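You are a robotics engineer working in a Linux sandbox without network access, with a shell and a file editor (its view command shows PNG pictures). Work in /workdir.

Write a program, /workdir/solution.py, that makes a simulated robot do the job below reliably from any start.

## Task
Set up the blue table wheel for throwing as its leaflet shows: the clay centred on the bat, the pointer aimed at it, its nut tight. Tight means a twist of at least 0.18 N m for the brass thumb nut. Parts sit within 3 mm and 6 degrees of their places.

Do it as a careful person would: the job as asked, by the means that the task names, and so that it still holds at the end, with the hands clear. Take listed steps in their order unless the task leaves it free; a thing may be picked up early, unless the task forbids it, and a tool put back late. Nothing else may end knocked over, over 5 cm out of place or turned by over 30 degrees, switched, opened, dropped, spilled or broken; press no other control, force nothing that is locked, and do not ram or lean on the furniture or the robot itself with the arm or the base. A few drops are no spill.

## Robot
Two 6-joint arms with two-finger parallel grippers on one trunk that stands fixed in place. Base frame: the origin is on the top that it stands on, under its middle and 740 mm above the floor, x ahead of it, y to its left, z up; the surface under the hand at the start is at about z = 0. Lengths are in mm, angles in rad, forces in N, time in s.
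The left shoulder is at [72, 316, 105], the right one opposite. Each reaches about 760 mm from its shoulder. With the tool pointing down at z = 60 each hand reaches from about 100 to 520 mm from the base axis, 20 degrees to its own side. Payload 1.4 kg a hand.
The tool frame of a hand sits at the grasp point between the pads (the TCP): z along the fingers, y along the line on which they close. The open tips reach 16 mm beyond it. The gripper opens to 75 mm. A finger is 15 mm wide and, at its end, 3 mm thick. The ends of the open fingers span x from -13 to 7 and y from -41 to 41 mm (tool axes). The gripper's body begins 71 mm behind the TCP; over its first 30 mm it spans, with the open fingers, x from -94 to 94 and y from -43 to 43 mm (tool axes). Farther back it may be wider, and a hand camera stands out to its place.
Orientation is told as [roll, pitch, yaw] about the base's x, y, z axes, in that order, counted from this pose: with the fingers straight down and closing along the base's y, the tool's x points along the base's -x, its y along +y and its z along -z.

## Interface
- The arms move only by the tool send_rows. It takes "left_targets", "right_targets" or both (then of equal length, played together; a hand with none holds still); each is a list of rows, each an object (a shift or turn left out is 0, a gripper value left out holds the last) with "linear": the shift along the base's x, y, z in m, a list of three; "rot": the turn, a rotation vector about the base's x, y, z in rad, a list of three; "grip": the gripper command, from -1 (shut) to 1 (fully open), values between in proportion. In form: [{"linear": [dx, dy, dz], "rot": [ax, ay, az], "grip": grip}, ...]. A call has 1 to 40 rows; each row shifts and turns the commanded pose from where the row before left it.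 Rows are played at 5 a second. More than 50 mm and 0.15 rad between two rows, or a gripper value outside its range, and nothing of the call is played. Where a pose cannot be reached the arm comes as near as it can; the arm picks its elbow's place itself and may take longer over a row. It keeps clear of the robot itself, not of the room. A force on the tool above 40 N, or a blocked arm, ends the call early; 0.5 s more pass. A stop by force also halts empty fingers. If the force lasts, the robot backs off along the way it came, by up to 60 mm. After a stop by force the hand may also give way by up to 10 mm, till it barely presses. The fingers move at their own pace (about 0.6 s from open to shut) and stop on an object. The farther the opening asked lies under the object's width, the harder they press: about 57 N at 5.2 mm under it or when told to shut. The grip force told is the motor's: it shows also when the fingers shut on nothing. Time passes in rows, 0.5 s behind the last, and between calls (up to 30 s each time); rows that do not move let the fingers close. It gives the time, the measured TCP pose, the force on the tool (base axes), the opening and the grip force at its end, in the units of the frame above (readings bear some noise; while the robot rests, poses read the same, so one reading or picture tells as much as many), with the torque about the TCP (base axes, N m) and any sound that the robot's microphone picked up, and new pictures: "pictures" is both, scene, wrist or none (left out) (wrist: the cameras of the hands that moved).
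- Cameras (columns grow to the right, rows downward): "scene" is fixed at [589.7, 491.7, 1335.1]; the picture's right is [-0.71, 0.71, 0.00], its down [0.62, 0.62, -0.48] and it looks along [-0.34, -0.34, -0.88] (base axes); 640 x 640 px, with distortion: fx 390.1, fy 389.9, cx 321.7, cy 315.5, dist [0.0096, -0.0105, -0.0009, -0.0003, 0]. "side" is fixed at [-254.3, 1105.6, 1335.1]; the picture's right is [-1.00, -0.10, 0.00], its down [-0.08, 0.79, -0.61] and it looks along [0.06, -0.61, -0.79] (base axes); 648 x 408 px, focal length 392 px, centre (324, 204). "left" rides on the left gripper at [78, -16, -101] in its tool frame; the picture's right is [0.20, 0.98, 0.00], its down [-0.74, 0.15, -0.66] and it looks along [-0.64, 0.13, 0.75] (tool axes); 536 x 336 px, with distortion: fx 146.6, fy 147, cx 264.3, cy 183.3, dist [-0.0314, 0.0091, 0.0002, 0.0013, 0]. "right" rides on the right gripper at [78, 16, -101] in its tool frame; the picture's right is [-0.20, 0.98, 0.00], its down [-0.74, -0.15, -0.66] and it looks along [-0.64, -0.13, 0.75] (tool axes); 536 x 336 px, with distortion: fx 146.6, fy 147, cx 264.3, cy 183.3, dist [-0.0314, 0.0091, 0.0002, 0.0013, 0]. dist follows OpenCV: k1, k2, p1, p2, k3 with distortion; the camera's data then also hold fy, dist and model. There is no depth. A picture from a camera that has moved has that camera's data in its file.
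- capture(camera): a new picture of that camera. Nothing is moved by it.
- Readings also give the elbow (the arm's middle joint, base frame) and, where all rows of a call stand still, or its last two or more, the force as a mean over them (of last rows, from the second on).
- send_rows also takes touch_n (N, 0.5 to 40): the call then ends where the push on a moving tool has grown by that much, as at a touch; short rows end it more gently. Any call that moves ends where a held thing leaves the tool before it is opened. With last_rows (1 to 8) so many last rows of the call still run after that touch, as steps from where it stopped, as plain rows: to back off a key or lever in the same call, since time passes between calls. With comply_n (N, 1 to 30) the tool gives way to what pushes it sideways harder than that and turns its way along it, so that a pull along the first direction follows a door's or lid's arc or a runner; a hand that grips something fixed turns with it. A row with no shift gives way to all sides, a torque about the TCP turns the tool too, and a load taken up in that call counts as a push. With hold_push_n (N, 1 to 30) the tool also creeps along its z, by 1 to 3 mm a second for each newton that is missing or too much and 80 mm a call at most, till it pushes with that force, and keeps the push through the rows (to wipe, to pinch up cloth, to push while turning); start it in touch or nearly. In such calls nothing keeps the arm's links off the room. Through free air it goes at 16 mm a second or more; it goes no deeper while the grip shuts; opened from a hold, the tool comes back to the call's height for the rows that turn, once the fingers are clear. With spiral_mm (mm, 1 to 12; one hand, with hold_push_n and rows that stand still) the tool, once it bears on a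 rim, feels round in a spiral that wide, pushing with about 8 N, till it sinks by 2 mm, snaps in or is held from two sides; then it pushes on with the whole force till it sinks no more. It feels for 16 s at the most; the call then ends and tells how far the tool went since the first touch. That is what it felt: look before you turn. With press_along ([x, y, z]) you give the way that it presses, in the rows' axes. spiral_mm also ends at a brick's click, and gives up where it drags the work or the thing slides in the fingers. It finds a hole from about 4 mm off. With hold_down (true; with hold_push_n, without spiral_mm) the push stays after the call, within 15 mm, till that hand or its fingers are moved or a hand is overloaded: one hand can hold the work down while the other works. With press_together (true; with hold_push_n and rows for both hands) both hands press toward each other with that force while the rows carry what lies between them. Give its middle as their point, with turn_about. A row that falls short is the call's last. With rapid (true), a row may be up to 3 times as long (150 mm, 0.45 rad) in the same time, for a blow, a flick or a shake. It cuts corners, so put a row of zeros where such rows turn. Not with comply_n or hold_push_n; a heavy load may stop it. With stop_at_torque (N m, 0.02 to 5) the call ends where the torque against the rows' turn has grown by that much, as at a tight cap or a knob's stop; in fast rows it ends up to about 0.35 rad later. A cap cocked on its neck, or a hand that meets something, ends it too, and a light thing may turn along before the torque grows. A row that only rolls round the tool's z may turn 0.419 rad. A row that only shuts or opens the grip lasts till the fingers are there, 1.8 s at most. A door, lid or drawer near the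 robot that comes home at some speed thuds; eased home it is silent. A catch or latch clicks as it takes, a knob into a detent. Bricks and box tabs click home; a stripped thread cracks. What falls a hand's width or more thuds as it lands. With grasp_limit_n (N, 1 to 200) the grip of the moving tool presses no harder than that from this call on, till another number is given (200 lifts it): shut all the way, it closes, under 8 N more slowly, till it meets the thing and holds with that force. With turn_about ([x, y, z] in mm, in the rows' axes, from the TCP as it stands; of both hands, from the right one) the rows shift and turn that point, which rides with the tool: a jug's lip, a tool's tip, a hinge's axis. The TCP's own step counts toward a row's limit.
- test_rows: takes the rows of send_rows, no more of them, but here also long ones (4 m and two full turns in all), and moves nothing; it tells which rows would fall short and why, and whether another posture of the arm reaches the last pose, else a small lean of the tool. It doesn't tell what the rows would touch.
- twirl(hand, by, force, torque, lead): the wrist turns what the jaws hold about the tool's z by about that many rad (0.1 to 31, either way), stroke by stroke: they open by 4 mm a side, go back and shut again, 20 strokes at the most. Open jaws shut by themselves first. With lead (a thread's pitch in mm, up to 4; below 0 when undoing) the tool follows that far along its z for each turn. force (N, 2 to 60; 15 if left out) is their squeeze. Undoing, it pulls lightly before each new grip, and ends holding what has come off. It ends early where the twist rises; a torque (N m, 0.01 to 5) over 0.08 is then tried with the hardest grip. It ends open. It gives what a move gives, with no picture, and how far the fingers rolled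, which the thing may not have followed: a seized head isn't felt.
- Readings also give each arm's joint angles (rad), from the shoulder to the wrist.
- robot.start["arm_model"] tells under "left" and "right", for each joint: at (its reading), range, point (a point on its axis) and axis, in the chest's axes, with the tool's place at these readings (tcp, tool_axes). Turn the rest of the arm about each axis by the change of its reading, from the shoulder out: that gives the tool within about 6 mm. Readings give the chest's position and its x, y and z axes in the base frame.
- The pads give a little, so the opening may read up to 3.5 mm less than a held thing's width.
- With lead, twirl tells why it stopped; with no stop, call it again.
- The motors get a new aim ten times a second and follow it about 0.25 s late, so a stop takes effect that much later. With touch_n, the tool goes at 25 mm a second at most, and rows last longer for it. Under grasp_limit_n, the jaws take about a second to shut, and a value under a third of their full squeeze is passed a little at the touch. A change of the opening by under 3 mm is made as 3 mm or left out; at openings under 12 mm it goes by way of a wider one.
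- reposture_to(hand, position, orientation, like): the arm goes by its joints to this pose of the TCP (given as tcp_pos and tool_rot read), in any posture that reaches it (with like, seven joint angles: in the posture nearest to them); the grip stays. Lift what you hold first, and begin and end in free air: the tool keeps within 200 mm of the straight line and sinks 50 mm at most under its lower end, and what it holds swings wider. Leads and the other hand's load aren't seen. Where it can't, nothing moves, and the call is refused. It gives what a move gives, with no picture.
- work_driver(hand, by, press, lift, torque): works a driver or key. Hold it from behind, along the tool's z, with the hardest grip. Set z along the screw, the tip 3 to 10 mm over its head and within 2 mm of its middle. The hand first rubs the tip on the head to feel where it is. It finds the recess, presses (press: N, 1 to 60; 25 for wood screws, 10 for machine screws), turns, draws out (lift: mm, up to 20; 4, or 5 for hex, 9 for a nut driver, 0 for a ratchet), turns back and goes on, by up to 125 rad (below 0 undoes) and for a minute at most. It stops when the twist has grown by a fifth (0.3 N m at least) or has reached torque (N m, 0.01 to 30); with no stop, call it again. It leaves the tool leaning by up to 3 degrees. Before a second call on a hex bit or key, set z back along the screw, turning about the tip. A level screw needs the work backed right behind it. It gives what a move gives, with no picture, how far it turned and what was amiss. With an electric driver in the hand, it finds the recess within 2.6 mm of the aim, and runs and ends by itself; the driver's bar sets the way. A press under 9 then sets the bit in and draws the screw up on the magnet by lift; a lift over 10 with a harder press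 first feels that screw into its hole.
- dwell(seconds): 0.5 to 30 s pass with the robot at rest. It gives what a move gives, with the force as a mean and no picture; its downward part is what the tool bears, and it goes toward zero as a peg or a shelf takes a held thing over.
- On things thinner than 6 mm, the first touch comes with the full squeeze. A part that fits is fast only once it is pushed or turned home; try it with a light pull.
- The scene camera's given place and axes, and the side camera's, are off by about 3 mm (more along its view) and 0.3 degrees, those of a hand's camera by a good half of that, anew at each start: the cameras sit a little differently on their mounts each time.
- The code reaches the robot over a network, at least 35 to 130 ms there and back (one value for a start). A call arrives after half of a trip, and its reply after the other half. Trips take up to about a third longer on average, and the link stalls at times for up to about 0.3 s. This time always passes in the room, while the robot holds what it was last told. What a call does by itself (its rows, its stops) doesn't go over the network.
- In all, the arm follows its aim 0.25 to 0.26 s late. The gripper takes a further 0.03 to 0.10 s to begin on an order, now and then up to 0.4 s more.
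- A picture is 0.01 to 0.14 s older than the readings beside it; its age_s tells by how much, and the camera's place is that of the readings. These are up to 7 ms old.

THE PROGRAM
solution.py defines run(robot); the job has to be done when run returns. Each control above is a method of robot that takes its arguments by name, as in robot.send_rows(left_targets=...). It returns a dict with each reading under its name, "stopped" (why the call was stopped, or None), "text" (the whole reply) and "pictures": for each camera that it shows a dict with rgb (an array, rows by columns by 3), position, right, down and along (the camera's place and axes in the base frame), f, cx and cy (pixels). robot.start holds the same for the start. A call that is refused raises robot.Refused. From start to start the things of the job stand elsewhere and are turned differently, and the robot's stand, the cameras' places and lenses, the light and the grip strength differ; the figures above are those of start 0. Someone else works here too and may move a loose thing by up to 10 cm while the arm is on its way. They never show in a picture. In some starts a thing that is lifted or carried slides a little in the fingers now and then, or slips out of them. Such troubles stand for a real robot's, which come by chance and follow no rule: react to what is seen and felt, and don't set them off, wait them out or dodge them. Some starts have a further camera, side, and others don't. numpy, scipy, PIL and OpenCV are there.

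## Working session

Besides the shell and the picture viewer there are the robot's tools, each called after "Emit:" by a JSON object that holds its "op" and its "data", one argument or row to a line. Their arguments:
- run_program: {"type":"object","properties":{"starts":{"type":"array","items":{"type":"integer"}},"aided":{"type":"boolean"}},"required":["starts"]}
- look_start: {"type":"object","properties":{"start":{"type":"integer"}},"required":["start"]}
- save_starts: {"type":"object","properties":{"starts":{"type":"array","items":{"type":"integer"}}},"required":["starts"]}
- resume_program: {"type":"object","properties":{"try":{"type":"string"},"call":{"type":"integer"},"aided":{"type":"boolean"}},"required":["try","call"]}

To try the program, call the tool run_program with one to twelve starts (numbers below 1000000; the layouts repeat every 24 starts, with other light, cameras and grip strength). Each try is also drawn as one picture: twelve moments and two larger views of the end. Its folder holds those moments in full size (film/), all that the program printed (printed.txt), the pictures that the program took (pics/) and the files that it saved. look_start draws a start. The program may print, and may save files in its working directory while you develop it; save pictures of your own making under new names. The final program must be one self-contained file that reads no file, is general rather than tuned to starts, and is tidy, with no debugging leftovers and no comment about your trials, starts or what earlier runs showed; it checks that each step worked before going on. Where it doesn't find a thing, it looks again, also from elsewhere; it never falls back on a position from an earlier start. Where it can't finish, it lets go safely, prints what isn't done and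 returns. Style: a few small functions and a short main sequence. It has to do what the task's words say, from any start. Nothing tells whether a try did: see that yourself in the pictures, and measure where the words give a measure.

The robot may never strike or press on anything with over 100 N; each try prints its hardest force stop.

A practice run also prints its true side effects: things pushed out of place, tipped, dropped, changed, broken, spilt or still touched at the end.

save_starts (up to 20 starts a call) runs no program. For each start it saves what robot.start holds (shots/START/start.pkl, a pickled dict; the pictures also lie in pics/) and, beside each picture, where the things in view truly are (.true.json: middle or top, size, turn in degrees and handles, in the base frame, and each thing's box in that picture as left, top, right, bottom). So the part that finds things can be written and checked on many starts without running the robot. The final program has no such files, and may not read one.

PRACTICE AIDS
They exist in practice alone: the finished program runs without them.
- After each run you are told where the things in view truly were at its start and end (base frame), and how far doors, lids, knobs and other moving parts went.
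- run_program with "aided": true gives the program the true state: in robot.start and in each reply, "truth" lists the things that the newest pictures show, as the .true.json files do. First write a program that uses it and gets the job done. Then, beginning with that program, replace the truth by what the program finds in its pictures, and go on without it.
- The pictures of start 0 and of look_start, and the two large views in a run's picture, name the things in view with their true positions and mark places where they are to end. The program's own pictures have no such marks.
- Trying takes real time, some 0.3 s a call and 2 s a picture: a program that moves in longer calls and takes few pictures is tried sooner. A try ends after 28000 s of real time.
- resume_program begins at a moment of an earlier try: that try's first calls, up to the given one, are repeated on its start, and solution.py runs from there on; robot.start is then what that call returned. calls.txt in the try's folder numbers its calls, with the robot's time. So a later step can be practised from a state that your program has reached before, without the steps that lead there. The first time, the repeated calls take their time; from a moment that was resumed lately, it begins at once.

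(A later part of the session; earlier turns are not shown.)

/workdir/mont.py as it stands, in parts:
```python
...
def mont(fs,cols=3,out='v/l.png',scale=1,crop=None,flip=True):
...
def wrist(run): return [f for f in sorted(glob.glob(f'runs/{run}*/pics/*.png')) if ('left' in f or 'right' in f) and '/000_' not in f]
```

```bash
cd /workdir && ls && cat k0.py && cat a0.py && cat solution.py
```

```text
a0.py
ba.py
ba0.pkl
ba1.pkl
ba2.pkl
ba2.py
ba3.py
base0.py
c0.py
dv.py
h0.py
k0.py
kfit.py
kin.py
models0.py
mont.py
ortho.py
pics
runs
s1.py
shots
solution.py
start0
survey.py
tbl.py
v
import numpy as np
from scipy.spatial.transform import Rotation as Rot
R0=np.diag([-1.,1.,-1.])
def rv(v): return Rot.from_rotvec(v).as_matrix()
def Rx(a): c,s=np.cos(a),np.sin(a); return np.array([[1,0,0],[0,c,-s],[0,s,c]])
def Ry(a): c,s=np.cos(a),np.sin(a); return np.array([[c,0,s],[0,1,0],[-s,0,c]])
def Rz(a): c,s=np.cos(a),np.sin(a); return np.array([[c,-s,0],[s,c,0],[0,0,1]])
def rot_of(rpy): return Rot.from_euler('xyz',rpy).as_matrix()@R0
def pose(R,p):
    T=np.eye(4); T[:3,:3]=R; T[:3,3]=p; return T
def inv(T): return pose(T[:3,:3].T,-T[:3,:3].T@T[:3,3])
LO=np.array([-2.583,-1.536,0.035,-1.536,0.035,-2.059]); HI=np.array([3.019,2.059,3.054,1.536,3.107,2.059])
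SG={'left':-1,'right':1}
def frames(side,q):
    s=SG[side]
    A=pose(Rz(s*q[0]),[60,-300*s,105])
    B=A@pose(Ry(q[1]),[20,0,0])
    C=B@pose(Ry(q[2]-np.pi/2),[0,0,264])
    D=C@pose(Ry(q[3]),[245,0,60])
    E=D@pose(Rz(-s*(q[4]-np.pi/2)),[74,0,0])
    F=E@pose(Rx(s*q[5]),[0,0,0])
    return [A,B,C,D,E,F,F@pose([[0,0,1],[0,1,0],[-1,0,0]],[166.3,0,-44])]
def fk(side,q): return frames(side,q)[-1]
def ik(side,T):
    s=SG[side]; R=T[:3,:3]
    W=T[:3,3]-44*R[:,0]-166.3*R[:,2]-[60,-300*s,105]
    a=np.arctan2(W[1],W[0]); M=Rz(-a)@R
    psi=np.arcsin(np.clip(M[1,2],-1,1)); phi=np.arctan2(-M[2,2],M[0,2])
    N=Rz(-psi)@Ry(-phi)@M
    roll=np.arctan2(N[2,1],N[1,1])
    x=np.hypot(W[0],W[1])-20-74*np.cos(phi); z=W[2]+74*np.sin(phi)
    L2=np.hypot(245,60); d=np.hypot(x,z)
    c=(d*d-264**2-L2**2)/(2*264*L2)
    e=np.arccos(np.clip(c,-1,1))
    q1=np.arctan2(x,z)-np.arctan2(L2*np.sin(e),264+L2*np.cos(e))
    q2=e+np.arctan2(60,245)
    q=np.array([s*a,q1,q2,phi-(q1+q2-np.pi/2),np.pi/2-s*psi,s*roll])
    m=min((q-LO).min(),(HI-q).min(),(264+L2-d)/100)
    return q,m
def q6(q7): return np.delete(np.array(q7,float),2)
import pickle
LOG=[]
class Arm:
    def __init__(s,robot,side):
        s.r=robot; s.side=side; s.last=robot.start; s.cmd=s.T
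    @property
    def T(s): return pose(rot_of(s.last[s.side+'_tool_rot']),s.last[s.side+'_tcp_pos'])
    @property
    def q(s): return q6(s.last[s.side+'_joint angles'])
    def play(s,Ts,grip=None,**k):
        rows=[]
        for T in Ts:
            row={'linear':list((T[:3,3]-s.cmd[:3,3])/1000),'rot':list(Rot.from_matrix(T[:3,:3]@s.cmd[:3,:3].T).as_rotvec())}
            if grip is not None: row['grip']=grip
            rows.append(row); s.cmd=T
        for i in range(0,len(rows),40):
            kk=dict(k)
            if i+40<len(rows): kk.pop('pictures',None)
            s.last=s.r.send_rows(**{s.side+'_targets':rows[i:i+40]},**kk)
        s.show(); LOG.append((s.side,s.cmd,s.last)); return s.last
    def show(s):
        l=s.last;h=s.side; T=s.T
        extra=[x for x in l['text'].split('\n') if ':' not in x[:32] and 'allow a turn' not in x]
        print(len(LOG),l['time'],h[0],T[:3,3].round(1),'err',(T[:3,3]-s.cmd[:3,3]).round(1),np.degrees(Rot.from_matrix(T[:3,:3]@s.cmd[:3,:3].T).as_rotvec()).round(1),'F',l[h+'_contact_force'],'w',l[h+'_grip_width'],l[h+'_finger_force'],l['stopped'] or '',extra or '')
    def line(s,T,step=40,rstep=0.12,**k):
        dp=T[:3,3]-s.cmd[:3,3]; dr=Rot.from_matrix(T[:3,:3]@s.cmd[:3,:3].T).as_rotvec()
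        n=max(1,int(np.ceil(max(np.linalg.norm(dp)/step,np.linalg.norm(dr)/rstep))))
        return s.play([pose(rv(dr*i/n)@s.cmd[:3,:3],s.cmd[:3,3]+dp*i/n) for i in range(1,n+1)],**k)
    def joint(s,*via,**k):
        Ts=[]; q0=ik(s.side,s.cmd)[0]
        for T in via:
            q1,m=ik(s.side,T)
            assert m>0,(T,q1,m)
            for n in range(1,80):
                P=[fk(s.side,q0+(q1-q0)*i/n) for i in range(n+1)]
                if all(np.linalg.norm(a[:3,3]-b[:3,3])<42 and Rot.from_matrix(a[:3,:3]@b[:3,:3].T).magnitude()<0.13 for a,b in zip(P,P[1:])): break
            Ts+=P[1:]; q0=q1
        return s.play(Ts,**k)
def tool(p,az=0,tilt=0,spin=0):
    return pose(Rz(np.radians(az))@Ry(-np.radians(tilt))@Rz(np.radians(spin))@R0,p)
def dump(): pickle.dump(LOG,open('log.pkl','wb'))
import numpy as np
from scipy.spatial.transform import Rotation as Rot
R0=np.diag([-1.,1.,-1.])
def rv(v): return Rot.from_rotvec(v).as_matrix()
def Rx(a): c,s=np.cos(a),np.sin(a); return np.array([[1,0,0],[0,c,-s],[0,s,c]])
def Ry(a): c,s=np.cos(a),np.sin(a); return np.array([[c,0,s],[0,1,0],[-s,0,c]])
def Rz(a): c,s=np.cos(a),np.sin(a); return np.array([[c,-s,0],[s,c,0],[0,0,1]])
def rot_of(rpy): return Rot.from_euler('xyz',rpy).as_matrix()@R0
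def pose(R,p):
    T=np.eye(4); T[:3,:3]=R; T[:3,3]=p; return T
def inv(T): return pose(T[:3,:3].T,-T[:3,:3].T@T[:3,3])
LO=np.array([-2.583,-1.536,0.035,-1.536,0.035,-2.059]); HI=np.array([3.019,2.059,3.054,1.536,3.107,2.059])
SG={'left':-1,'right':1}
def frames(side,q):
    s=SG[side]
    A=pose(Rz(s*q[0]),[60,-300*s,105])
    B=A@pose(Ry(q[1]),[20,0,0])
    C=B@pose(Ry(q[2]-np.pi/2),[0,0,264])
    D=C@pose(Ry(q[3]),[245,0,60])
    E=D@pose(Rz(-s*(q[4]-np.pi/2)),[74,0,0])
    F=E@pose(Rx(s*q[5]),[0,0,0])
    return [A,B,C,D,E,F,F@pose([[0,0,1],[0,1,0],[-1,0,0]],[166.3,0,-44])]
def fk(side,q): return frames(side,q)[-1]
def ik(side,T):
    s=SG[side]; R=T[:3,:3]
    W=T[:3,3]-44*R[:,0]-166.3*R[:,2]-[60,-300*s,105]
    a=np.arctan2(W[1],W[0]); M=Rz(-a)@R
    psi=np.arcsin(np.clip(M[1,2],-1,1)); phi=np.arctan2(-M[2,2],M[0,2])
    N=Rz(-psi)@Ry(-phi)@M
    roll=np.arctan2(N[2,1],N[1,1])
    x=np.hypot(W[0],W[1])-20-74*np.cos(phi); z=W[2]+74*np.sin(phi)
    L2=np.hypot(245,60); d=np.hypot(x,z)
    c=(d*d-264**2-L2**2)/(2*264*L2)
    e=np.arccos(np.clip(c,-1,1))
    q1=np.arctan2(x,z)-np.arctan2(L2*np.sin(e),264+L2*np.cos(e))
    q2=e+np.arctan2(60,245)
    q=np.array([s*a,q1,q2,phi-(q1+q2-np.pi/2),np.pi/2-s*psi,s*roll])
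    m=min((q-LO).min(),(HI-q).min(),(264+L2-d)/100)
    return q,m
def q6(q7): return np.delete(np.array(q7,float),2)
import pickle
LOG=[]
class Arm:
    def __init__(s,robot,side):
        s.r=robot; s.side=side; s.last=robot.start; s.cmd=s.T
    @property
    def T(s): return pose(rot_of(s.last[s.side+'_tool_rot']),s.last[s.side+'_tcp_pos'])
    @property
    def q(s): return q6(s.last[s.side+'_joint angles'])
    def play(s,Ts,grip=None,**k):
        rows=[]
        for T in Ts:
            row={'linear':list((T[:3,3]-s.cmd[:3,3])/1000),'rot':list(Rot.from_matrix(T[:3,:3]@s.cmd[:3,:3].T).as_rotvec())}
            if grip is not None: row['grip']=grip
            rows.append(row); s.cmd=T
        for i in range(0,len(rows),40):
            kk=dict(k)
            if i+40<len(rows): kk.pop('pictures',None)
            s.last=s.r.send_rows(**{s.side+'_targets':rows[i:i+40]},**kk)
        s.show(); LOG.append((s.side,s.cmd,s.last)); return s.last
    def show(s):
        l=s.last;h=s.side; T=s.T
        extra=[x for x in l['text'].split('\n') if ':' not in x[:32] and 'allow a turn' not in x]
        print(len(LOG),l['time'],h[0],T[:3,3].round(1),'err',(T[:3,3]-s.cmd[:3,3]).round(1),np.degrees(Rot.from_matrix(T[:3,:3]@s.cmd[:3,:3].T).as_rotvec()).round(1),'F',l[h+'_contact_force'],'w',l[h+'_grip_width'],l[h+'_finger_force'],l['stopped'] or '',extra or '')
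    def line(s,T,step=40,rstep=0.12,**k):
        dp=T[:3,3]-s.cmd[:3,3]; dr=Rot.from_matrix(T[:3,:3]@s.cmd[:3,:3].T).as_rotvec()
        n=max(1,int(np.ceil(max(np.linalg.norm(dp)/step,np.linalg.norm(dr)/rstep))))
        return s.play([pose(rv(dr*i/n)@s.cmd[:3,:3],s.cmd[:3,3]+dp*i/n) for i in range(1,n+1)],**k)
    def joint(s,*via,**k):
        Ts=[]; q0=ik(s.side,s.cmd)[0]
        for T in via:
            q1,m=ik(s.side,T)
            assert m>0,(T,q1,m)
            for n in range(1,80):
                P=[fk(s.side,q0+(q1-q0)*i/n) for i in range(n+1)]
                if all(np.linalg.norm(a[:3,3]-b[:3,3])<42 and Rot.from_matrix(a[:3,:3]@b[:3,:3].T).magnitude()<0.13 for a,b in zip(P,P[1:])): break
            Ts+=P[1:]; q0=q1
        return s.play(Ts,**k)
def tool(p,az=0,tilt=0,spin=0):
    return pose(Rz(np.radians(az))@Ry(-np.radians(tilt))@Rz(np.radians(spin))@R0,p)
def dump(): pickle.dump(LOG,open('log.pkl','wb'))
Arm.show=lambda s:None
def run(robot):
    V=[('start',robot.start)]
    A={s:Arm(robot,s) for s in SG}
    def over(side,az): return fk(side,np.array([SG[side]*np.radians(az),0,1.25,1.5,np.pi/2,0]))
    for s,a in A.items():
        T=a.cmd.copy(); d=T[:3,3]-[60,-300*SG[s],0]; d[2]=0; T[:3,3]+=-d/np.linalg.norm(d)*50*(np.linalg.norm(d)>300)+[0,0,28]
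        a.line(T)
    for s,views in (('right',((5,1),(45,-1))),('left',((50,1),(15,0),(-20,-1),(-55,-1)))):
        a=A[s]
        for az,g in views:
            a.joint(over(s,az),grip=g); a.play([a.cmd],pictures='wrist'); V.append((f'{s}{az}',a.last))
        if s=='right': a.joint(over(s,-10))
    pickle.dump(V,open('views.pkl','wb'))
```

```bash
cd /workdir && cat h0.py && cat models0.py && cat c0.py && cat mont.py
```

```text
import cv2
from scipy.spatial import ConvexHull
def place(T,P): return P@T[:3,:3].T+T[:3,3]
def lathe(profile,x=0,y=0,n=32,arc=(0,360)):
    a=np.radians(np.linspace(*arc,n,endpoint=arc[1]-arc[0]<360))
    return np.vstack([np.c_[x+r*np.cos(a),y+r*np.sin(a),np.full(n,z)] for r,z in profile])
def cyl(r,z0,z1,x=0,y=0,n=32,arc=(0,360)): return lathe([(r,z0),(r,z1)],x,y,n,arc)
def box(hx,hy,z0,z1,x=0,y=0,yaw=0):
    return np.array([[i*hx,j*hy,z] for i in(1,-1) for j in(1,-1) for z in(z0,z1)],float)@Rz(yaw).T+[x,y,0]
class Hull:
    def __init__(s,pts,*holes):
        s.pts=np.array(pts,float); h=ConvexHull(s.pts); s.holes=[Hull(p) for p in holes]
        s.planes=h.equations[np.unique(h.equations.round(4)+0.,axis=0,return_index=True)[1]]
        s.mid=(s.pts.min(0)+s.pts.max(0))/2; s.radius=np.linalg.norm(s.pts-s.mid,axis=1).max()
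        E=[]; n=h.equations[:,:3]
        for i,(tri,near) in enumerate(zip(h.simplices,h.neighbors)):
            for k,j in enumerate(near):
                if j>i and n[i]@n[j]<0.99999:
                    a,b=np.delete(tri,k); m=int(np.linalg.norm(s.pts[a]-s.pts[b])/2.5)+1
                    E+=[(a,b,(t+.5)/m,m,*n[i],*n[j]) for t in range(m)]
        s.E=np.array(E)
    def samples(s,pts=None):
        pts=s.pts if pts is None else pts
        a,b=pts[s.E[:,0].astype(int)],pts[s.E[:,1].astype(int)]
        return np.c_[a+(b-a)*s.E[:,2:3],(b-a)/s.E[:,3:4],s.E[:,4:]]
    def depth(s,P): return (P@s.planes[:,:3].T+s.planes[:,3]).max(1)
    def span(s,eye,D,grow):
        den=D@s.planes[:,:3].T; t=(grow-s.planes[:,3]-s.planes[:,:3]@eye)/np.where(np.abs(den)<1e-9,1e-9,den)
        return np.where(den<=-1e-9,t,0).max(1).clip(0),np.where(den>-1e-9,t,1).min(1).clip(None,1)
    def hides(s,eye,P):
        D=P-eye; L=np.linalg.norm(D,axis=1); t=((D@(s.mid-eye))/L**2).clip(0,1)
        near=np.linalg.norm(eye+D*t[:,None]-s.mid,axis=1)<s.radius
        out=np.zeros(len(P),bool)
        if near.any():
            t0,t1=s.span(eye,D[near],-0.05); thick=t1-t0
            for h in s.holes:
                a,b=h.span(eye,D[near],0.1); thick=thick-(np.minimum(b,t1)-np.maximum(a,t0)).clip(0)
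            out[near]=thick*L[near]>0.2
        return out
class Cam:
    def __init__(s,pic):
        s.T=pose(Rot.from_matrix(np.array([pic['right'],pic['down'],pic['along']]).T).as_matrix(),pic['position'])
        s.f=np.array([pic['f'],pic.get('fy',pic['f'])]); s.c=np.array([pic['cx'],pic['cy']]); s.dist=np.array(pic.get('dist',np.zeros(5)),float)
        s.img=pic['rgb'].astype(np.float32); s.size=np.array(s.img.shape[1::-1])
    def pixel(s,Q):
        z=np.maximum(Q[...,2],1e-3); x,y=(Q[...,0]/z).clip(-3,3),(Q[...,1]/z).clip(-3,3); r=x*x+y*y
        k1,k2,p1,p2,k3=s.dist; rr=np.minimum(r,5); g=1+rr*(k1+rr*(k2+rr*k3))
        return np.stack([x*g+2*p1*x*y+p2*(r+2*x*x),y*g+p1*(r+2*y*y)+2*p2*x*y],-1)*s.f+s.c
    def project(s,P): return s.pixel((P-s.T[:3,3])@s.T[:3,:3])
    def inside(s,uv,m=2): return ((uv>m)&(uv<s.size-1-m)).all(-1)
    def look(s,uv,img=None):
        uv=uv.astype(np.float32); return cv2.remap(s.img if img is None else img,uv[...,0],uv[...,1],cv2.INTER_CUBIC,borderMode=cv2.BORDER_REPLICATE)
def finger_hulls(w,m=1.0):
    out=[]
    for sg in (1,-1):
        P=[(x,sg*y,z) for z,x0,x1,t in ((16+m,-2,7,3),(-5,-20,6,6),(-50,-75,2,29),(-72,-90,0,29)) for x in (x0-m,x1+m) for y in (w/2-m,w/2+t+m)]
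        out.append(Hull(P))
    return out+[Hull(box(46,70,-200,-62,-43))]
D0=dict(deck=66,hw=125,rr=8,px=55.2,py=76,pr=4,ph=82,pc1=2.5,pc2=1.8,cr=20,ch=82,cc=1,sr=14,sh=94,tx=6,ty=10.5,th=112,tc1=3,tc2=2.5,sx=102.2,so=12,si=6.5,st=96,
 pR=122,pRi=118.3,pRb=112,pRib=109,pH=40,pf=3,pc=24,pco=27,pch=18,bo=8.7,bi=4.7,bh=18,pg=1,bx=76,by=55.2,
 hR=75,hb=11.4,hf=14,hfx=36,hsx=6.5,hsy=11,hp=3.7,hpy=58,
 bR=78,bf=13,bfx=50,bp=6.8,bpy=58,
 pinr=6,pinc=1.5,posth=114,neck=4,neckh=127,stud=3,
 nr=13.5,nh=14,ni=3.5, ew=11,eh=15,ei=4.5,bw=6,bz0=0,bz1=10,bl=75,tipz=5,tipw=6,tz0=1,tz1=9,rkx=70,rky=22,ballr=25,ballh=22)
def rounded(hx,hy,z0,z1,r):
    return np.array([(i*(hx-r)+i*r*np.cos(a)*np.cos(e),j*(hy-r)+j*r*np.sin(a)*np.cos(e),z+k*r*(np.sin(e)-1)) for i in(1,-1) for j in(1,-1) for z,k in((z1,1),(z0,-1))
        for a in np.linspace(0,np.pi/2,4) for e in np.linspace(0,np.pi/2,4)])
def half(r,z0,z1,g,n=49):
    a=np.degrees(np.arcsin(g/r)); return cyl(r,z0,z1,n=n,arc=(a,180-a))
def build(d):
    g=type('D',(),d); M={}
    M['wheel']=[[rounded(g.hw,g.hw,0,g.deck,g.rr)],[lathe([(g.cr,g.deck),(g.cr,g.ch-g.cc),(g.cr-g.cc,g.ch)])],[cyl(g.sr,g.ch,g.sh)],[np.vstack([box(g.tx,g.ty,g.sh,g.th-g.tc1),box(g.tx-g.tc2,g.ty,g.th-.1,g.th)[1::2]])],
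       [box(g.so,g.so,g.deck,g.st,g.sx,-g.sx,np.pi/4),box(g.si,g.si,g.deck+2,g.st,g.sx,-g.sx,np.pi/4)]]+[[lathe([(g.pr,g.deck),(g.pr,g.ph-g.pc1),(g.pr-g.pc2,g.ph)],i*g.px,j*g.py,24)] for i in(1,-1) for j in(1,-1)]
    M['pan']=[[np.vstack([half(g.pRb,0,0,g.pg)[:49],half(g.pR,g.pH,0,g.pg)[:49]]),lathe([(g.pRib,g.pf),(g.pRi,g.pH)],n=96),cyl(g.pc,0,g.pf)],[half(g.pco,g.pf,g.pch,g.pg,17),cyl(g.pc,0,g.pch)]]+[[cyl(g.bo,g.pf,g.bh,i*g.bx,g.by,24),cyl(g.bi,0,g.bh,i*g.bx,g.by,24)] for i in(1,-1)]
    M['head']=[[cyl(g.hR,g.hb,20,n=96),box(g.hsx,g.hsy,g.hb,20)]+[cyl(g.hf,g.hb,20,i*g.hfx) for i in(1,-1)]+[cyl(g.hp,g.hb,20,0,i*g.hpy,16) for i in(1,-1)]]
    M['bat']=[[cyl(g.bR,0,9,n=96)]+[cyl(g.bf,0,9,i*g.bfx) for i in(1,-1)]+[cyl(g.bp,0,9,0,i*g.bpy,20) for i in(1,-1)]]
    M['pin']=[[lathe([(g.pinr,0),(g.pinr,10-g.pinc),(g.pinr-g.pinc,10)],n=24)]]
    M['post']=[[box(6,6,4,g.posth)],[box(g.neck,g.neck,g.posth,g.neckh)],[cyl(g.stud,g.neckh,140,n=16)]]
    M['rack']=[[box(g.rkx,g.rky,0,30)]]
    M['nut']=[[cyl(g.nr,0,g.nh),cyl(g.ni,0,g.nh,n=16)]]
    M['pointer']=[[box(g.ew,g.ew,0,g.eh),box(g.ei,g.ei,0,g.eh)],[box((g.bl-g.ew)/2,g.bw,g.bz0,g.bz1,(g.bl+g.ew)/2)],
        [np.vstack([box(0,g.tipw,g.tz0,g.tz1,g.bl)[:4],box(0,.5,g.tipz-.5,g.tipz+.5,100)[:4]])]]
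    M['ball']=[[lathe([(g.ballr*np.cos(e),g.ballh*(1+np.sin(e))) for e in np.linspace(-1.45,1.45,19)])]]
    M['die']=[[cyl(22.5,0,10)]]
    return M
def truth_poses(things):
    out=[]
    for t in things:
        c=np.array(t['centre'],float); y=np.radians(t['yaw']); n=t['name']; z0=t['foot_top_z'][0]
        k={'splash pan half':('pan',0,(0,-61.5),0),'aluminium head':('head',90,(0,0),0),'small red bat':('bat',90,(0,0),0),'stiff clay ball':('ball',0,(0,0),0),'bat pin':('pin',0,(0,0),12),
           'gauge post':('post',0,(0,0),-4),'gauge pointer':('pointer',180,(-44.5,0),0),'brass thumb nut':('nut',0,(0,0),0),'table wheel':('wheel',90,(0,0),0),'pin rack':('rack',90,(0,0),0),'blue bar die':('die',0,(0,0),0),'red strap die':('die',0,(0,0),0)}.get(n)
        if k:
            R=Rz(y+np.radians(k[1])); out.append((k[0],pose(R,np.array([c[0],c[1],z0+k[3]])+R@[*k[2],0])))
    return out
def hand_balls(w):
    """Balls (x,y,z,r) in the tool frame that cover the hand at opening w."""
    B=[]
    for s in (1,-1):
        for z,x0,x1,t in ((14.5,0,5,3),(8,-5,4,3.5),(1,-11,3,4.5),(-8,-18,2,8),(-20,-28,-2,15),(-35,-44,-8,23),(-52,-72,-14,28)):
            B+=[(x,s*(w/2+t/2),z,t/2+0.3) for x in np.linspace(x0,x1,2+int((x1-x0)/max(t,5)))]
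        B+=[(x,s*y,-74,15) for x in (-18,-46,-74) for y in (0,28,max(36,w/2+14))]
    B+=[(78,0,-101,32),(35,0,-120,20),(-44,0,-105,33),(-44,0,-140,33),(-44,0,-175,36)]
    return np.array(B,float)
def robot_balls(side,q,w):
    F=frames(side,q); H=hand_balls(w)
    P=[np.c_[H[:,:3]@F[6][:3,:3].T+F[6][:3,3],H[:,3]]]
    P.append([[*(F[3]@[74,0,55,1])[:3],40],[*F[3][:3,3],42],[*(F[3]@[37,0,40,1])[:3],38]])
    P.append([[*(F[2]@[x,0,60,1])[:3],36] for x in (0,50,100,150,200)])
    return np.vstack(P)
def gap(balls,solids):
    best=(1e9,None)
    for name,T,half in solids:
        L=(balls[:,:3]-T[:3,3])@T[:3,:3]
        d=np.abs(L)-half if len(half)==3 else np.c_[np.hypot(L[:,0],L[:,1]),np.abs(L[:,2])]-half
        g=(np.linalg.norm(np.maximum(d,0),axis=1)+np.minimum(d.max(1),0)-balls[:,3]).min()
        best=min(best,(g,name))
    return best
import cv2,numpy as np,glob,sys
def mont(fs,cols=3,out='v/l.png',scale=1,crop=None,flip=True):
    ims=[]
    for f in fs:
        im=cv2.imread(f) if isinstance(f,str) else f
        if crop: im=im[crop[1]:crop[3],crop[0]:crop[2]]
        if flip: im=im[::-1,::-1]
        im=cv2.resize(np.ascontiguousarray(im),None,fx=scale,fy=scale,interpolation=cv2.INTER_CUBIC)
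        if isinstance(f,str): cv2.putText(im,f.split('/')[-1][:-4],(3,14),0,0.5,(255,0,255),1)
        ims.append(im)
    h=max(i.shape[0] for i in ims); w=max(i.shape[1] for i in ims)
    ims=[cv2.copyMakeBorder(i,0,h-i.shape[0],0,w-i.shape[1],0) for i in ims]
    while len(ims)%cols: ims.append(ims[0]*0)
    cv2.imwrite(out,np.vstack([np.hstack(ims[i:i+cols]) for i in range(0,len(ims),cols)]))
def wrist(run): return [f for f in sorted(glob.glob(f'runs/{run}*/pics/*.png')) if ('left' in f or 'right' in f) and '/000_' not in f]
```

```bash
cd /workdir && cat ba.py && cat kfit.py && ls start0/pics runs shots | head -80
```

```text
exec(open('k0.py').read()); exec(open('h0.py').read()); exec(open('models0.py').read())
import pickle,json,sys,time
from mont import mont
np.set_printoptions(precision=2,suppress=True,linewidth=200)
class Model:
    def __init__(s,spec):
        s.hulls=[Hull(*h) for h in spec]
        S=[];s.keep=[]
        for h in s.hulls:
            for k,e in enumerate([h]+h.holes):
                X=e.samples(); ok=h.depth(X[:,:3])<0.1 if k else np.ones(len(X),bool)
                if k: ok&=(X[:,6:9]*X[:,9:]).sum(1)<0.8
                for o in h.holes:
                    if o is not e: ok&=~((o.depth(X[:,:3])<.01)&(o.depth(X[:,:3]+[0,0,.3])<-.1)|(o.depth(X[:,:3])<.01)&(o.depth(X[:,:3]-[0,0,.3])<-.1))|(k>0)
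                s.keep.append(ok); S.append(X[ok])
        s.S=np.vstack(S); s.crease=(s.S[:,6:9]*s.S[:,9:]).sum(1)<0.6
        s.which=np.concatenate([np.full(len(x),i) for i,x in enumerate(S)])
    def repos(s,spec):
        es=[e for h in s.hulls for e in [h]+h.holes]; ps=[p for h in spec for p in h]
        return np.vstack([e.samples(p)[k,:3] for e,p,k in zip(es,ps,s.keep)])
def visible(cam,m,T,occ):
    eye=place(inv(T),cam.T[:3,3]); V=eye-m.S[:,:3]
    i=np.flatnonzero(m.crease|((V*m.S[:,6:9]).sum(1)*(V*m.S[:,9:]).sum(1)<0))
    P=place(T,m.S[i,:3]); ok=cam.inside(cam.project(P))&((P-cam.T[:3,3])@cam.T[:3,2]>20); i,P=i[ok],P[ok]
    for hs,To in occ:
        if not len(i): break
        Ti=inv(To); e=place(Ti,cam.T[:3,3]); Q=place(Ti,P); ok=np.ones(len(i),bool)
        for h in hs: ok&=~h.hides(e,Q)
        i,P=i[ok],P[ok]
    return i
def measure(cam,P,Tg,reach):
    uv=cam.project(P); t=cam.project(P+Tg*.5)-cam.project(P-Tg*.5); L=np.linalg.norm(t,axis=1)+1e-9; t/=L[:,None]; n=t@[[0,1],[-1,0]]
    s=np.arange(-reach-1.5,reach+1.6,.5)
    I=sum(cam.look(uv[:,None]+n[:,None]*s[:,None]+t[:,None]*k) for k in(-.7,0,.7))/3
    G=np.linalg.norm(I[:,2:]-I[:,:-2],axis=2); s=s[1:-1]
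    a,b,c=G[:,:-2],G[:,1:-1],G[:,2:]; s=s[1:-1]
    pk=(b>a)&(b>=c); off=s+.25*(c-a)/np.maximum(2*b-a-c,1e-6)*pk
    st=np.minimum(b,25)*pk*np.exp(-.5*(s/(.7*reach))**2)
    k=st.argmax(1); r=np.arange(len(P)); g=b[r,k]*pk[r,k]
    return uv,n,off[r,k],np.minimum(L,2.5)/2.5*g*g/(g*g+100)
def jac(cam,P,n):
    Q=(P-cam.T[:3,3])@cam.T[:3,:3]; z=Q[:,2]; nf=n*cam.f
    return np.c_[nf/z[:,None],-(nf*Q[:,:2]).sum(1)/z**2]@cam.T[:3,:3].T
def draw(cam,items,sc=3,crop=None):
    im=cv2.resize((255*(cam.img[:,:,::-1]/255)**.7).astype(np.uint8),None,fx=sc,fy=sc,interpolation=cv2.INTER_CUBIC)
    for P in items:
        for u,v in (cam.project(P)+.5)*sc-.5: cv2.circle(im,(int(round(u)),int(round(v))),0 if sc<3 else 1,(0,255,0),-1)
    return im if crop is None else im[crop[1]*sc:crop[3]*sc,crop[0]*sc:crop[2]*sc]
def load(run):
    V=[]
    for n,l in pickle.load(open(run+'/views.pkl','rb')):
        for side,p in l['pictures'].items():
            c=Cam(p); c.name=n; c.side=side; c.T0=c.T.copy(); c.tool=pose(rot_of(l[side+'_tool_rot']),l[side+'_tcp_pos']); c.q=q6(l[side+'_joint angles']); c.mount=inv(c.tool)@c.T; c.w=l[side+'_grip_width']; V.append(c)
    return V
def vis_all(c,objs,M):
    occ=[(M[k].hulls,T) for k,T in objs]+[(FH,c.T@inv(c.mount))]
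    return [visible(c,M[k],T,occ) if np.linalg.norm(T[:3,3]-c.T[:3,3])<480 else np.zeros(0,int) for k,T in objs]
FH=finger_hulls(75,2)
def camfit(c,objs,M,reaches):
    for it,reach in enumerate(reaches):
        if it%3==0: I=vis_all(c,objs,M)
        P=np.vstack([place(T,M[k].S[i,:3]) for (k,T),i in zip(objs,I)]); Tg=np.vstack([M[k].S[i,3:6]@T[:3,:3].T for (k,T),i in zip(objs,I)])
        uv,n,d,w=measure(c,P,Tg,reach); g=jac(c,P,n); J=-np.c_[g,np.cross(P-c.T[:3,3],g)]
        e=np.r_[c.T[:3,3]-c.T0[:3,3],Rot.from_matrix(c.T[:3,:3]@c.T0[:3,:3].T).as_rotvec()]; W=np.diag([1/25]*3+[1/.03**2]*3)*4
        x=np.zeros(6)
        for _ in range(5):
            ww=w/(1+((d-J@x)/(.3*reach))**2)/(.3*reach)**2
            x=np.linalg.solve(J.T@(J*ww[:,None])+W,J.T@(ww*d)-W@e)
        c.T=pose(rv(x[3:])@c.T[:3,:3],c.T[:3,3]+x[:3])
    return (w*(np.abs(d)<.8)).sum()/max(w.sum(),1),w.sum()
if __name__=='__main__':
    V=load('runs/007_start1')
    objs=truth_poses(json.load(open('shots/1/pics/000_scene.true.json'))['things']+[dict(name='pin rack',centre=[410,-170,15],yaw=-75,foot_top_z=[0,30])])
    M={k:Model(s) for k,s in build(D0).items()}
    for c in V:
        s=camfit(c,objs,M,[14,14,12,10,8,7,6,5,4,3,3,2,2])
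        E=c.T@inv(c.mount); print(c.name,np.round(s,2),E[:3,3]-c.tool[:3,3],np.degrees(Rot.from_matrix(E[:3,:3]@c.tool[:3,:3].T).as_rotvec()))
    pickle.dump((D0,objs,[c.T for c in V]),open('ba0.pkl','wb'))
from ba import *
from scipy.optimize import least_squares
def sag(side,q):
    F=frames(side,q); ax=[F[0][:3,2],F[1][:3,1],F[2][:3,1],F[3][:3,1],F[4][:3,2],F[5][:3,0]]
    mass=[(1,F[1]@[0,0,132,1],1.4),(2,F[2]@[120,0,55,1],1.0),(3,F[3]@[50,0,40,1],.45),(4,F[4]@[10,0,0,1],.4),(5,F[6]@[-35,0,-90,1],.7)]
    return np.array([sum(np.cross(p[:3]-F[j][:3,3],[0,0,-9.8e-3*m])@ax[j] for k,p,m in mass if k>=j) for j in range(6)])*[1,1,1,1,-SG[side],SG[side]]
def delta(A,B): return np.r_[A[:3,3]-B[:3,3],Rot.from_matrix(A[:3,:3]@B[:3,:3].T).as_rotvec()]
def X6(x): return pose(rv(x[3:]),x[:3])
def kfit(V,side,use,verbose=False):
    W=[c for c in V if c.side==side and not c.name.startswith('nut')]
    for c in W: c.qq=ik(side,c.tool)[0]; c.tau=sag(side,c.qq)
    sig=np.r_[[.05]*6,[1.5]*3,[.003]*3,[.01]*6,[3]*3,[.01]*3,[3]*3,[.05]*3]*np.repeat([1,1,use[0]+1e-6,use[1]+1e-6,use[2]+1e-6],6)
    def res(x):
        r=[]
        for c in W:
            E=X6(x[18:24])@fk(side,c.qq+x[:6]+x[12:18]*c.tau)@X6(x[24:30])
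            r.append(delta(c.T@inv(c.mount@X6(x[6:12])),E)*[1,1,1,150,150,150])
        return np.array(r)
    o=least_squares(lambda x:np.r_[res(x*sig).ravel()/.5,x],np.zeros(30),loss='soft_l1'); x=o.x*sig; r=res(x)
    print(side,use,'rms',np.sqrt((r**2).mean(0)),'med',np.median(np.abs(r),0),'\n  off',np.degrees(x[:6]),'mount',x[6:9],np.degrees(x[9:12]),'sag',np.degrees(x[12:18]),'base',x[18:21],np.degrees(x[21:24]),'tool',x[24:27],np.degrees(x[27:]))
    if verbose:
        for c,e in zip(W,r): print(c.name,e,c.tau)
if __name__=='__main__':
    V=load('runs/007_start1'); d,objs,Ts=pickle.load(open('ba2.pkl','rb'))
    for c,T in zip(V,Ts): c.T=T
    for side in SG:
        for use in((0,0,0),(0,0,1),(1,0,1),(1,1,1)): kfit(V,side,use,use==(1,1,1) and side=='left')
runs:
003_start4
004_start15
005_start1
006_start1
007_start1
008_start24
008_start25
008_start26
008_start27
008_start28
008_start29
008_start30
008_start31
008_start32
008_start33
008_start34
008_start39

shots:
0
1
10
11
12
13
14
15
16
17
18
19
2
20
21
22
23
24
25
26
27
3
4
5
6
7
8
9

start0/pics:
000_left.json
000_left.png
000_right.json
000_right.png
000_scene.json
000_scene.png
000_side.json
000_side.png
```

```bash
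cd /workdir && python -c "
from mont import *
mont(wrist('008_start24'),2,'v/l.png',1.8)
print(wrist('008_start24'))
"; ls runs/008_start24 runs/008_start24/pics; cat shots/24/pics/000_scene.true.json | head -c 3500
```

```text
['runs/008_start24/pics/004_right.png', 'runs/008_start24/pics/007_right.png', 'runs/008_start24/pics/011_left.png', 'runs/008_start24/pics/013_left.png', 'runs/008_start24/pics/015_left.png', 'runs/008_start24/pics/018_left.png']
runs/008_start24:
calls.txt
film
film.png
pics
printed.txt
solution.py
views.pkl

runs/008_start24/pics:
000_left.json
000_left.png
000_right.json
000_right.png
000_scene.json
000_scene.png
000_side.json
000_side.png
004_right.json
004_right.png
007_right.json
007_right.png
011_left.json
011_left.png
013_left.json
013_left.png
015_left.json
015_left.png
018_left.json
018_left.png
{"time_s": 0.0, "things": [{"name": "splash pan half", "centre": [353.0, 448.0, 20.0], "size": [244.0, 121.0, 40.0], "yaw": 0.0, "tilt": 0, "foot_top_z": [0.0, 40.0], "handles": [[353.0, 505.0, 32.0]], "box": [411, 428, 457, 514]}, {"name": "splash pan half", "centre": [371.0, 597.0, 20.0], "size": [244.0, 121.0, 40.0], "yaw": -5.0, "tilt": 0, "foot_top_z": [0.0, 40.0], "handles": [[375.0, 654.0, 32.0]], "box": [462, 435, 508, 521]}, {"name": "aluminium head", "centre": [253.0, -2.0, 10.0], "size": [150.0, 150.0, 20.0], "yaw": -90.0, "tilt": 0, "foot_top_z": [0.0, 20.0], "handles": [[253.0, -2.0, 15.0]], "box": [261, 406, 310, 455]}, {"name": "small red bat", "centre": [487.0, 1.0, 33.0], "size": [156.0, 156.0, 9.0], "yaw": -95.0, "tilt": 0, "foot_top_z": [28.0, 37.0], "handles": [[418.0, 7.0, 33.0]], "box": [252, 482, 307, 543]}, {"name": "stiff clay ball", "centre": [177.0, -139.0, 22.0], "size": [52.0, 52.0, 44.0], "yaw": -86.0, "tilt": 0, "foot_top_z":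 [0.0, 44.0], "box": [236, 396, 253, 413]}, {"name": "bat pin", "centre": [353.0, -144.0, 29.0], "size": [12.0, 12.0, 22.0], "yaw": -92.0, "tilt": 0, "foot_top_z": [18.0, 40.0]}, {"name": "bat pin", "centre": [398.0, -146.0, 29.0], "size": [12.0, 12.0, 22.0], "yaw": -92.0, "tilt": 0, "foot_top_z": [18.0, 40.0]}, {"name": "gauge post", "centre": [448.0, -148.0, 72.0], "size": [12.0, 12.0, 136.0], "yaw": -92.0, "tilt": 0, "foot_top_z": [4.0, 140.0], "box": [221, 488, 232, 497]}, {"name": "gauge pointer", "centre": [557.0, 488.0, 8.0], "size": [111.0, 22.0, 15.0], "yaw": -95.0, "tilt": 0, "foot_top_z": [0.0, 15.0], "box": [431, 541, 472, 552]}, {"name": "brass thumb nut", "centre": [407.0, -208.0, 7.0], "size": [27.0, 27.0, 14.0], "yaw": -108.0, "tilt": 0, "foot_top_z": [0.0, 14.0], "box": [207, 475, 217, 485]}, {"name": "banded barrel", "centre": [360.0, -360.0, 37.0], "size": [55.0, 55.0, 73.0], "yaw": -90.0, "tilt": 0, "foot_top_z": [0.0, 73.0], "box": [154, 447, 174, 464]}, {"name": "blue bar die", "centre": [416.0, -270.0, 5.0], "size": [45.0, 45.0, 10.0], "yaw": -90.0, "tilt": 0, "foot_top_z": [0.0, 10.0], "box": [183, 473, 199, 490]}, {"name": "red strap die", "centre": [338.0, -270.0, 5.0], "size": [45.0, 45.0, 10.0], "yaw": -90.0, "tilt": 0, "foot_top_z": [0.0, 10.0], "box": [188, 447, 203, 463]}, {"name": "clay slug", "centre": [475.0, -355.0, 24.0], "size": [37.0, 37.0, 48.0], "yaw": -90.0, "tilt": 0, "foot_top_z": [0.0, 48.0], "box": [151, 502, 165, 508]}, {"name": "white piston", "centre": [495.0, -270.0, 19.0], "size": [40.0, 40.0, 38.0], "yaw": -90.0, "tilt": 0, "foot_top_z": [0.0, 38.0], "box": [178, 503, 193, 518]}, {"name": "pin rack", "centre": [403.0, -146.0, 15.0], "size": [44.0, 140.0, 30.0], "yaw": -92.0, "tilt": 0, "foot_top_z": [0.0, 30.0], "box": [220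, 453, 245, 505]}]}
```

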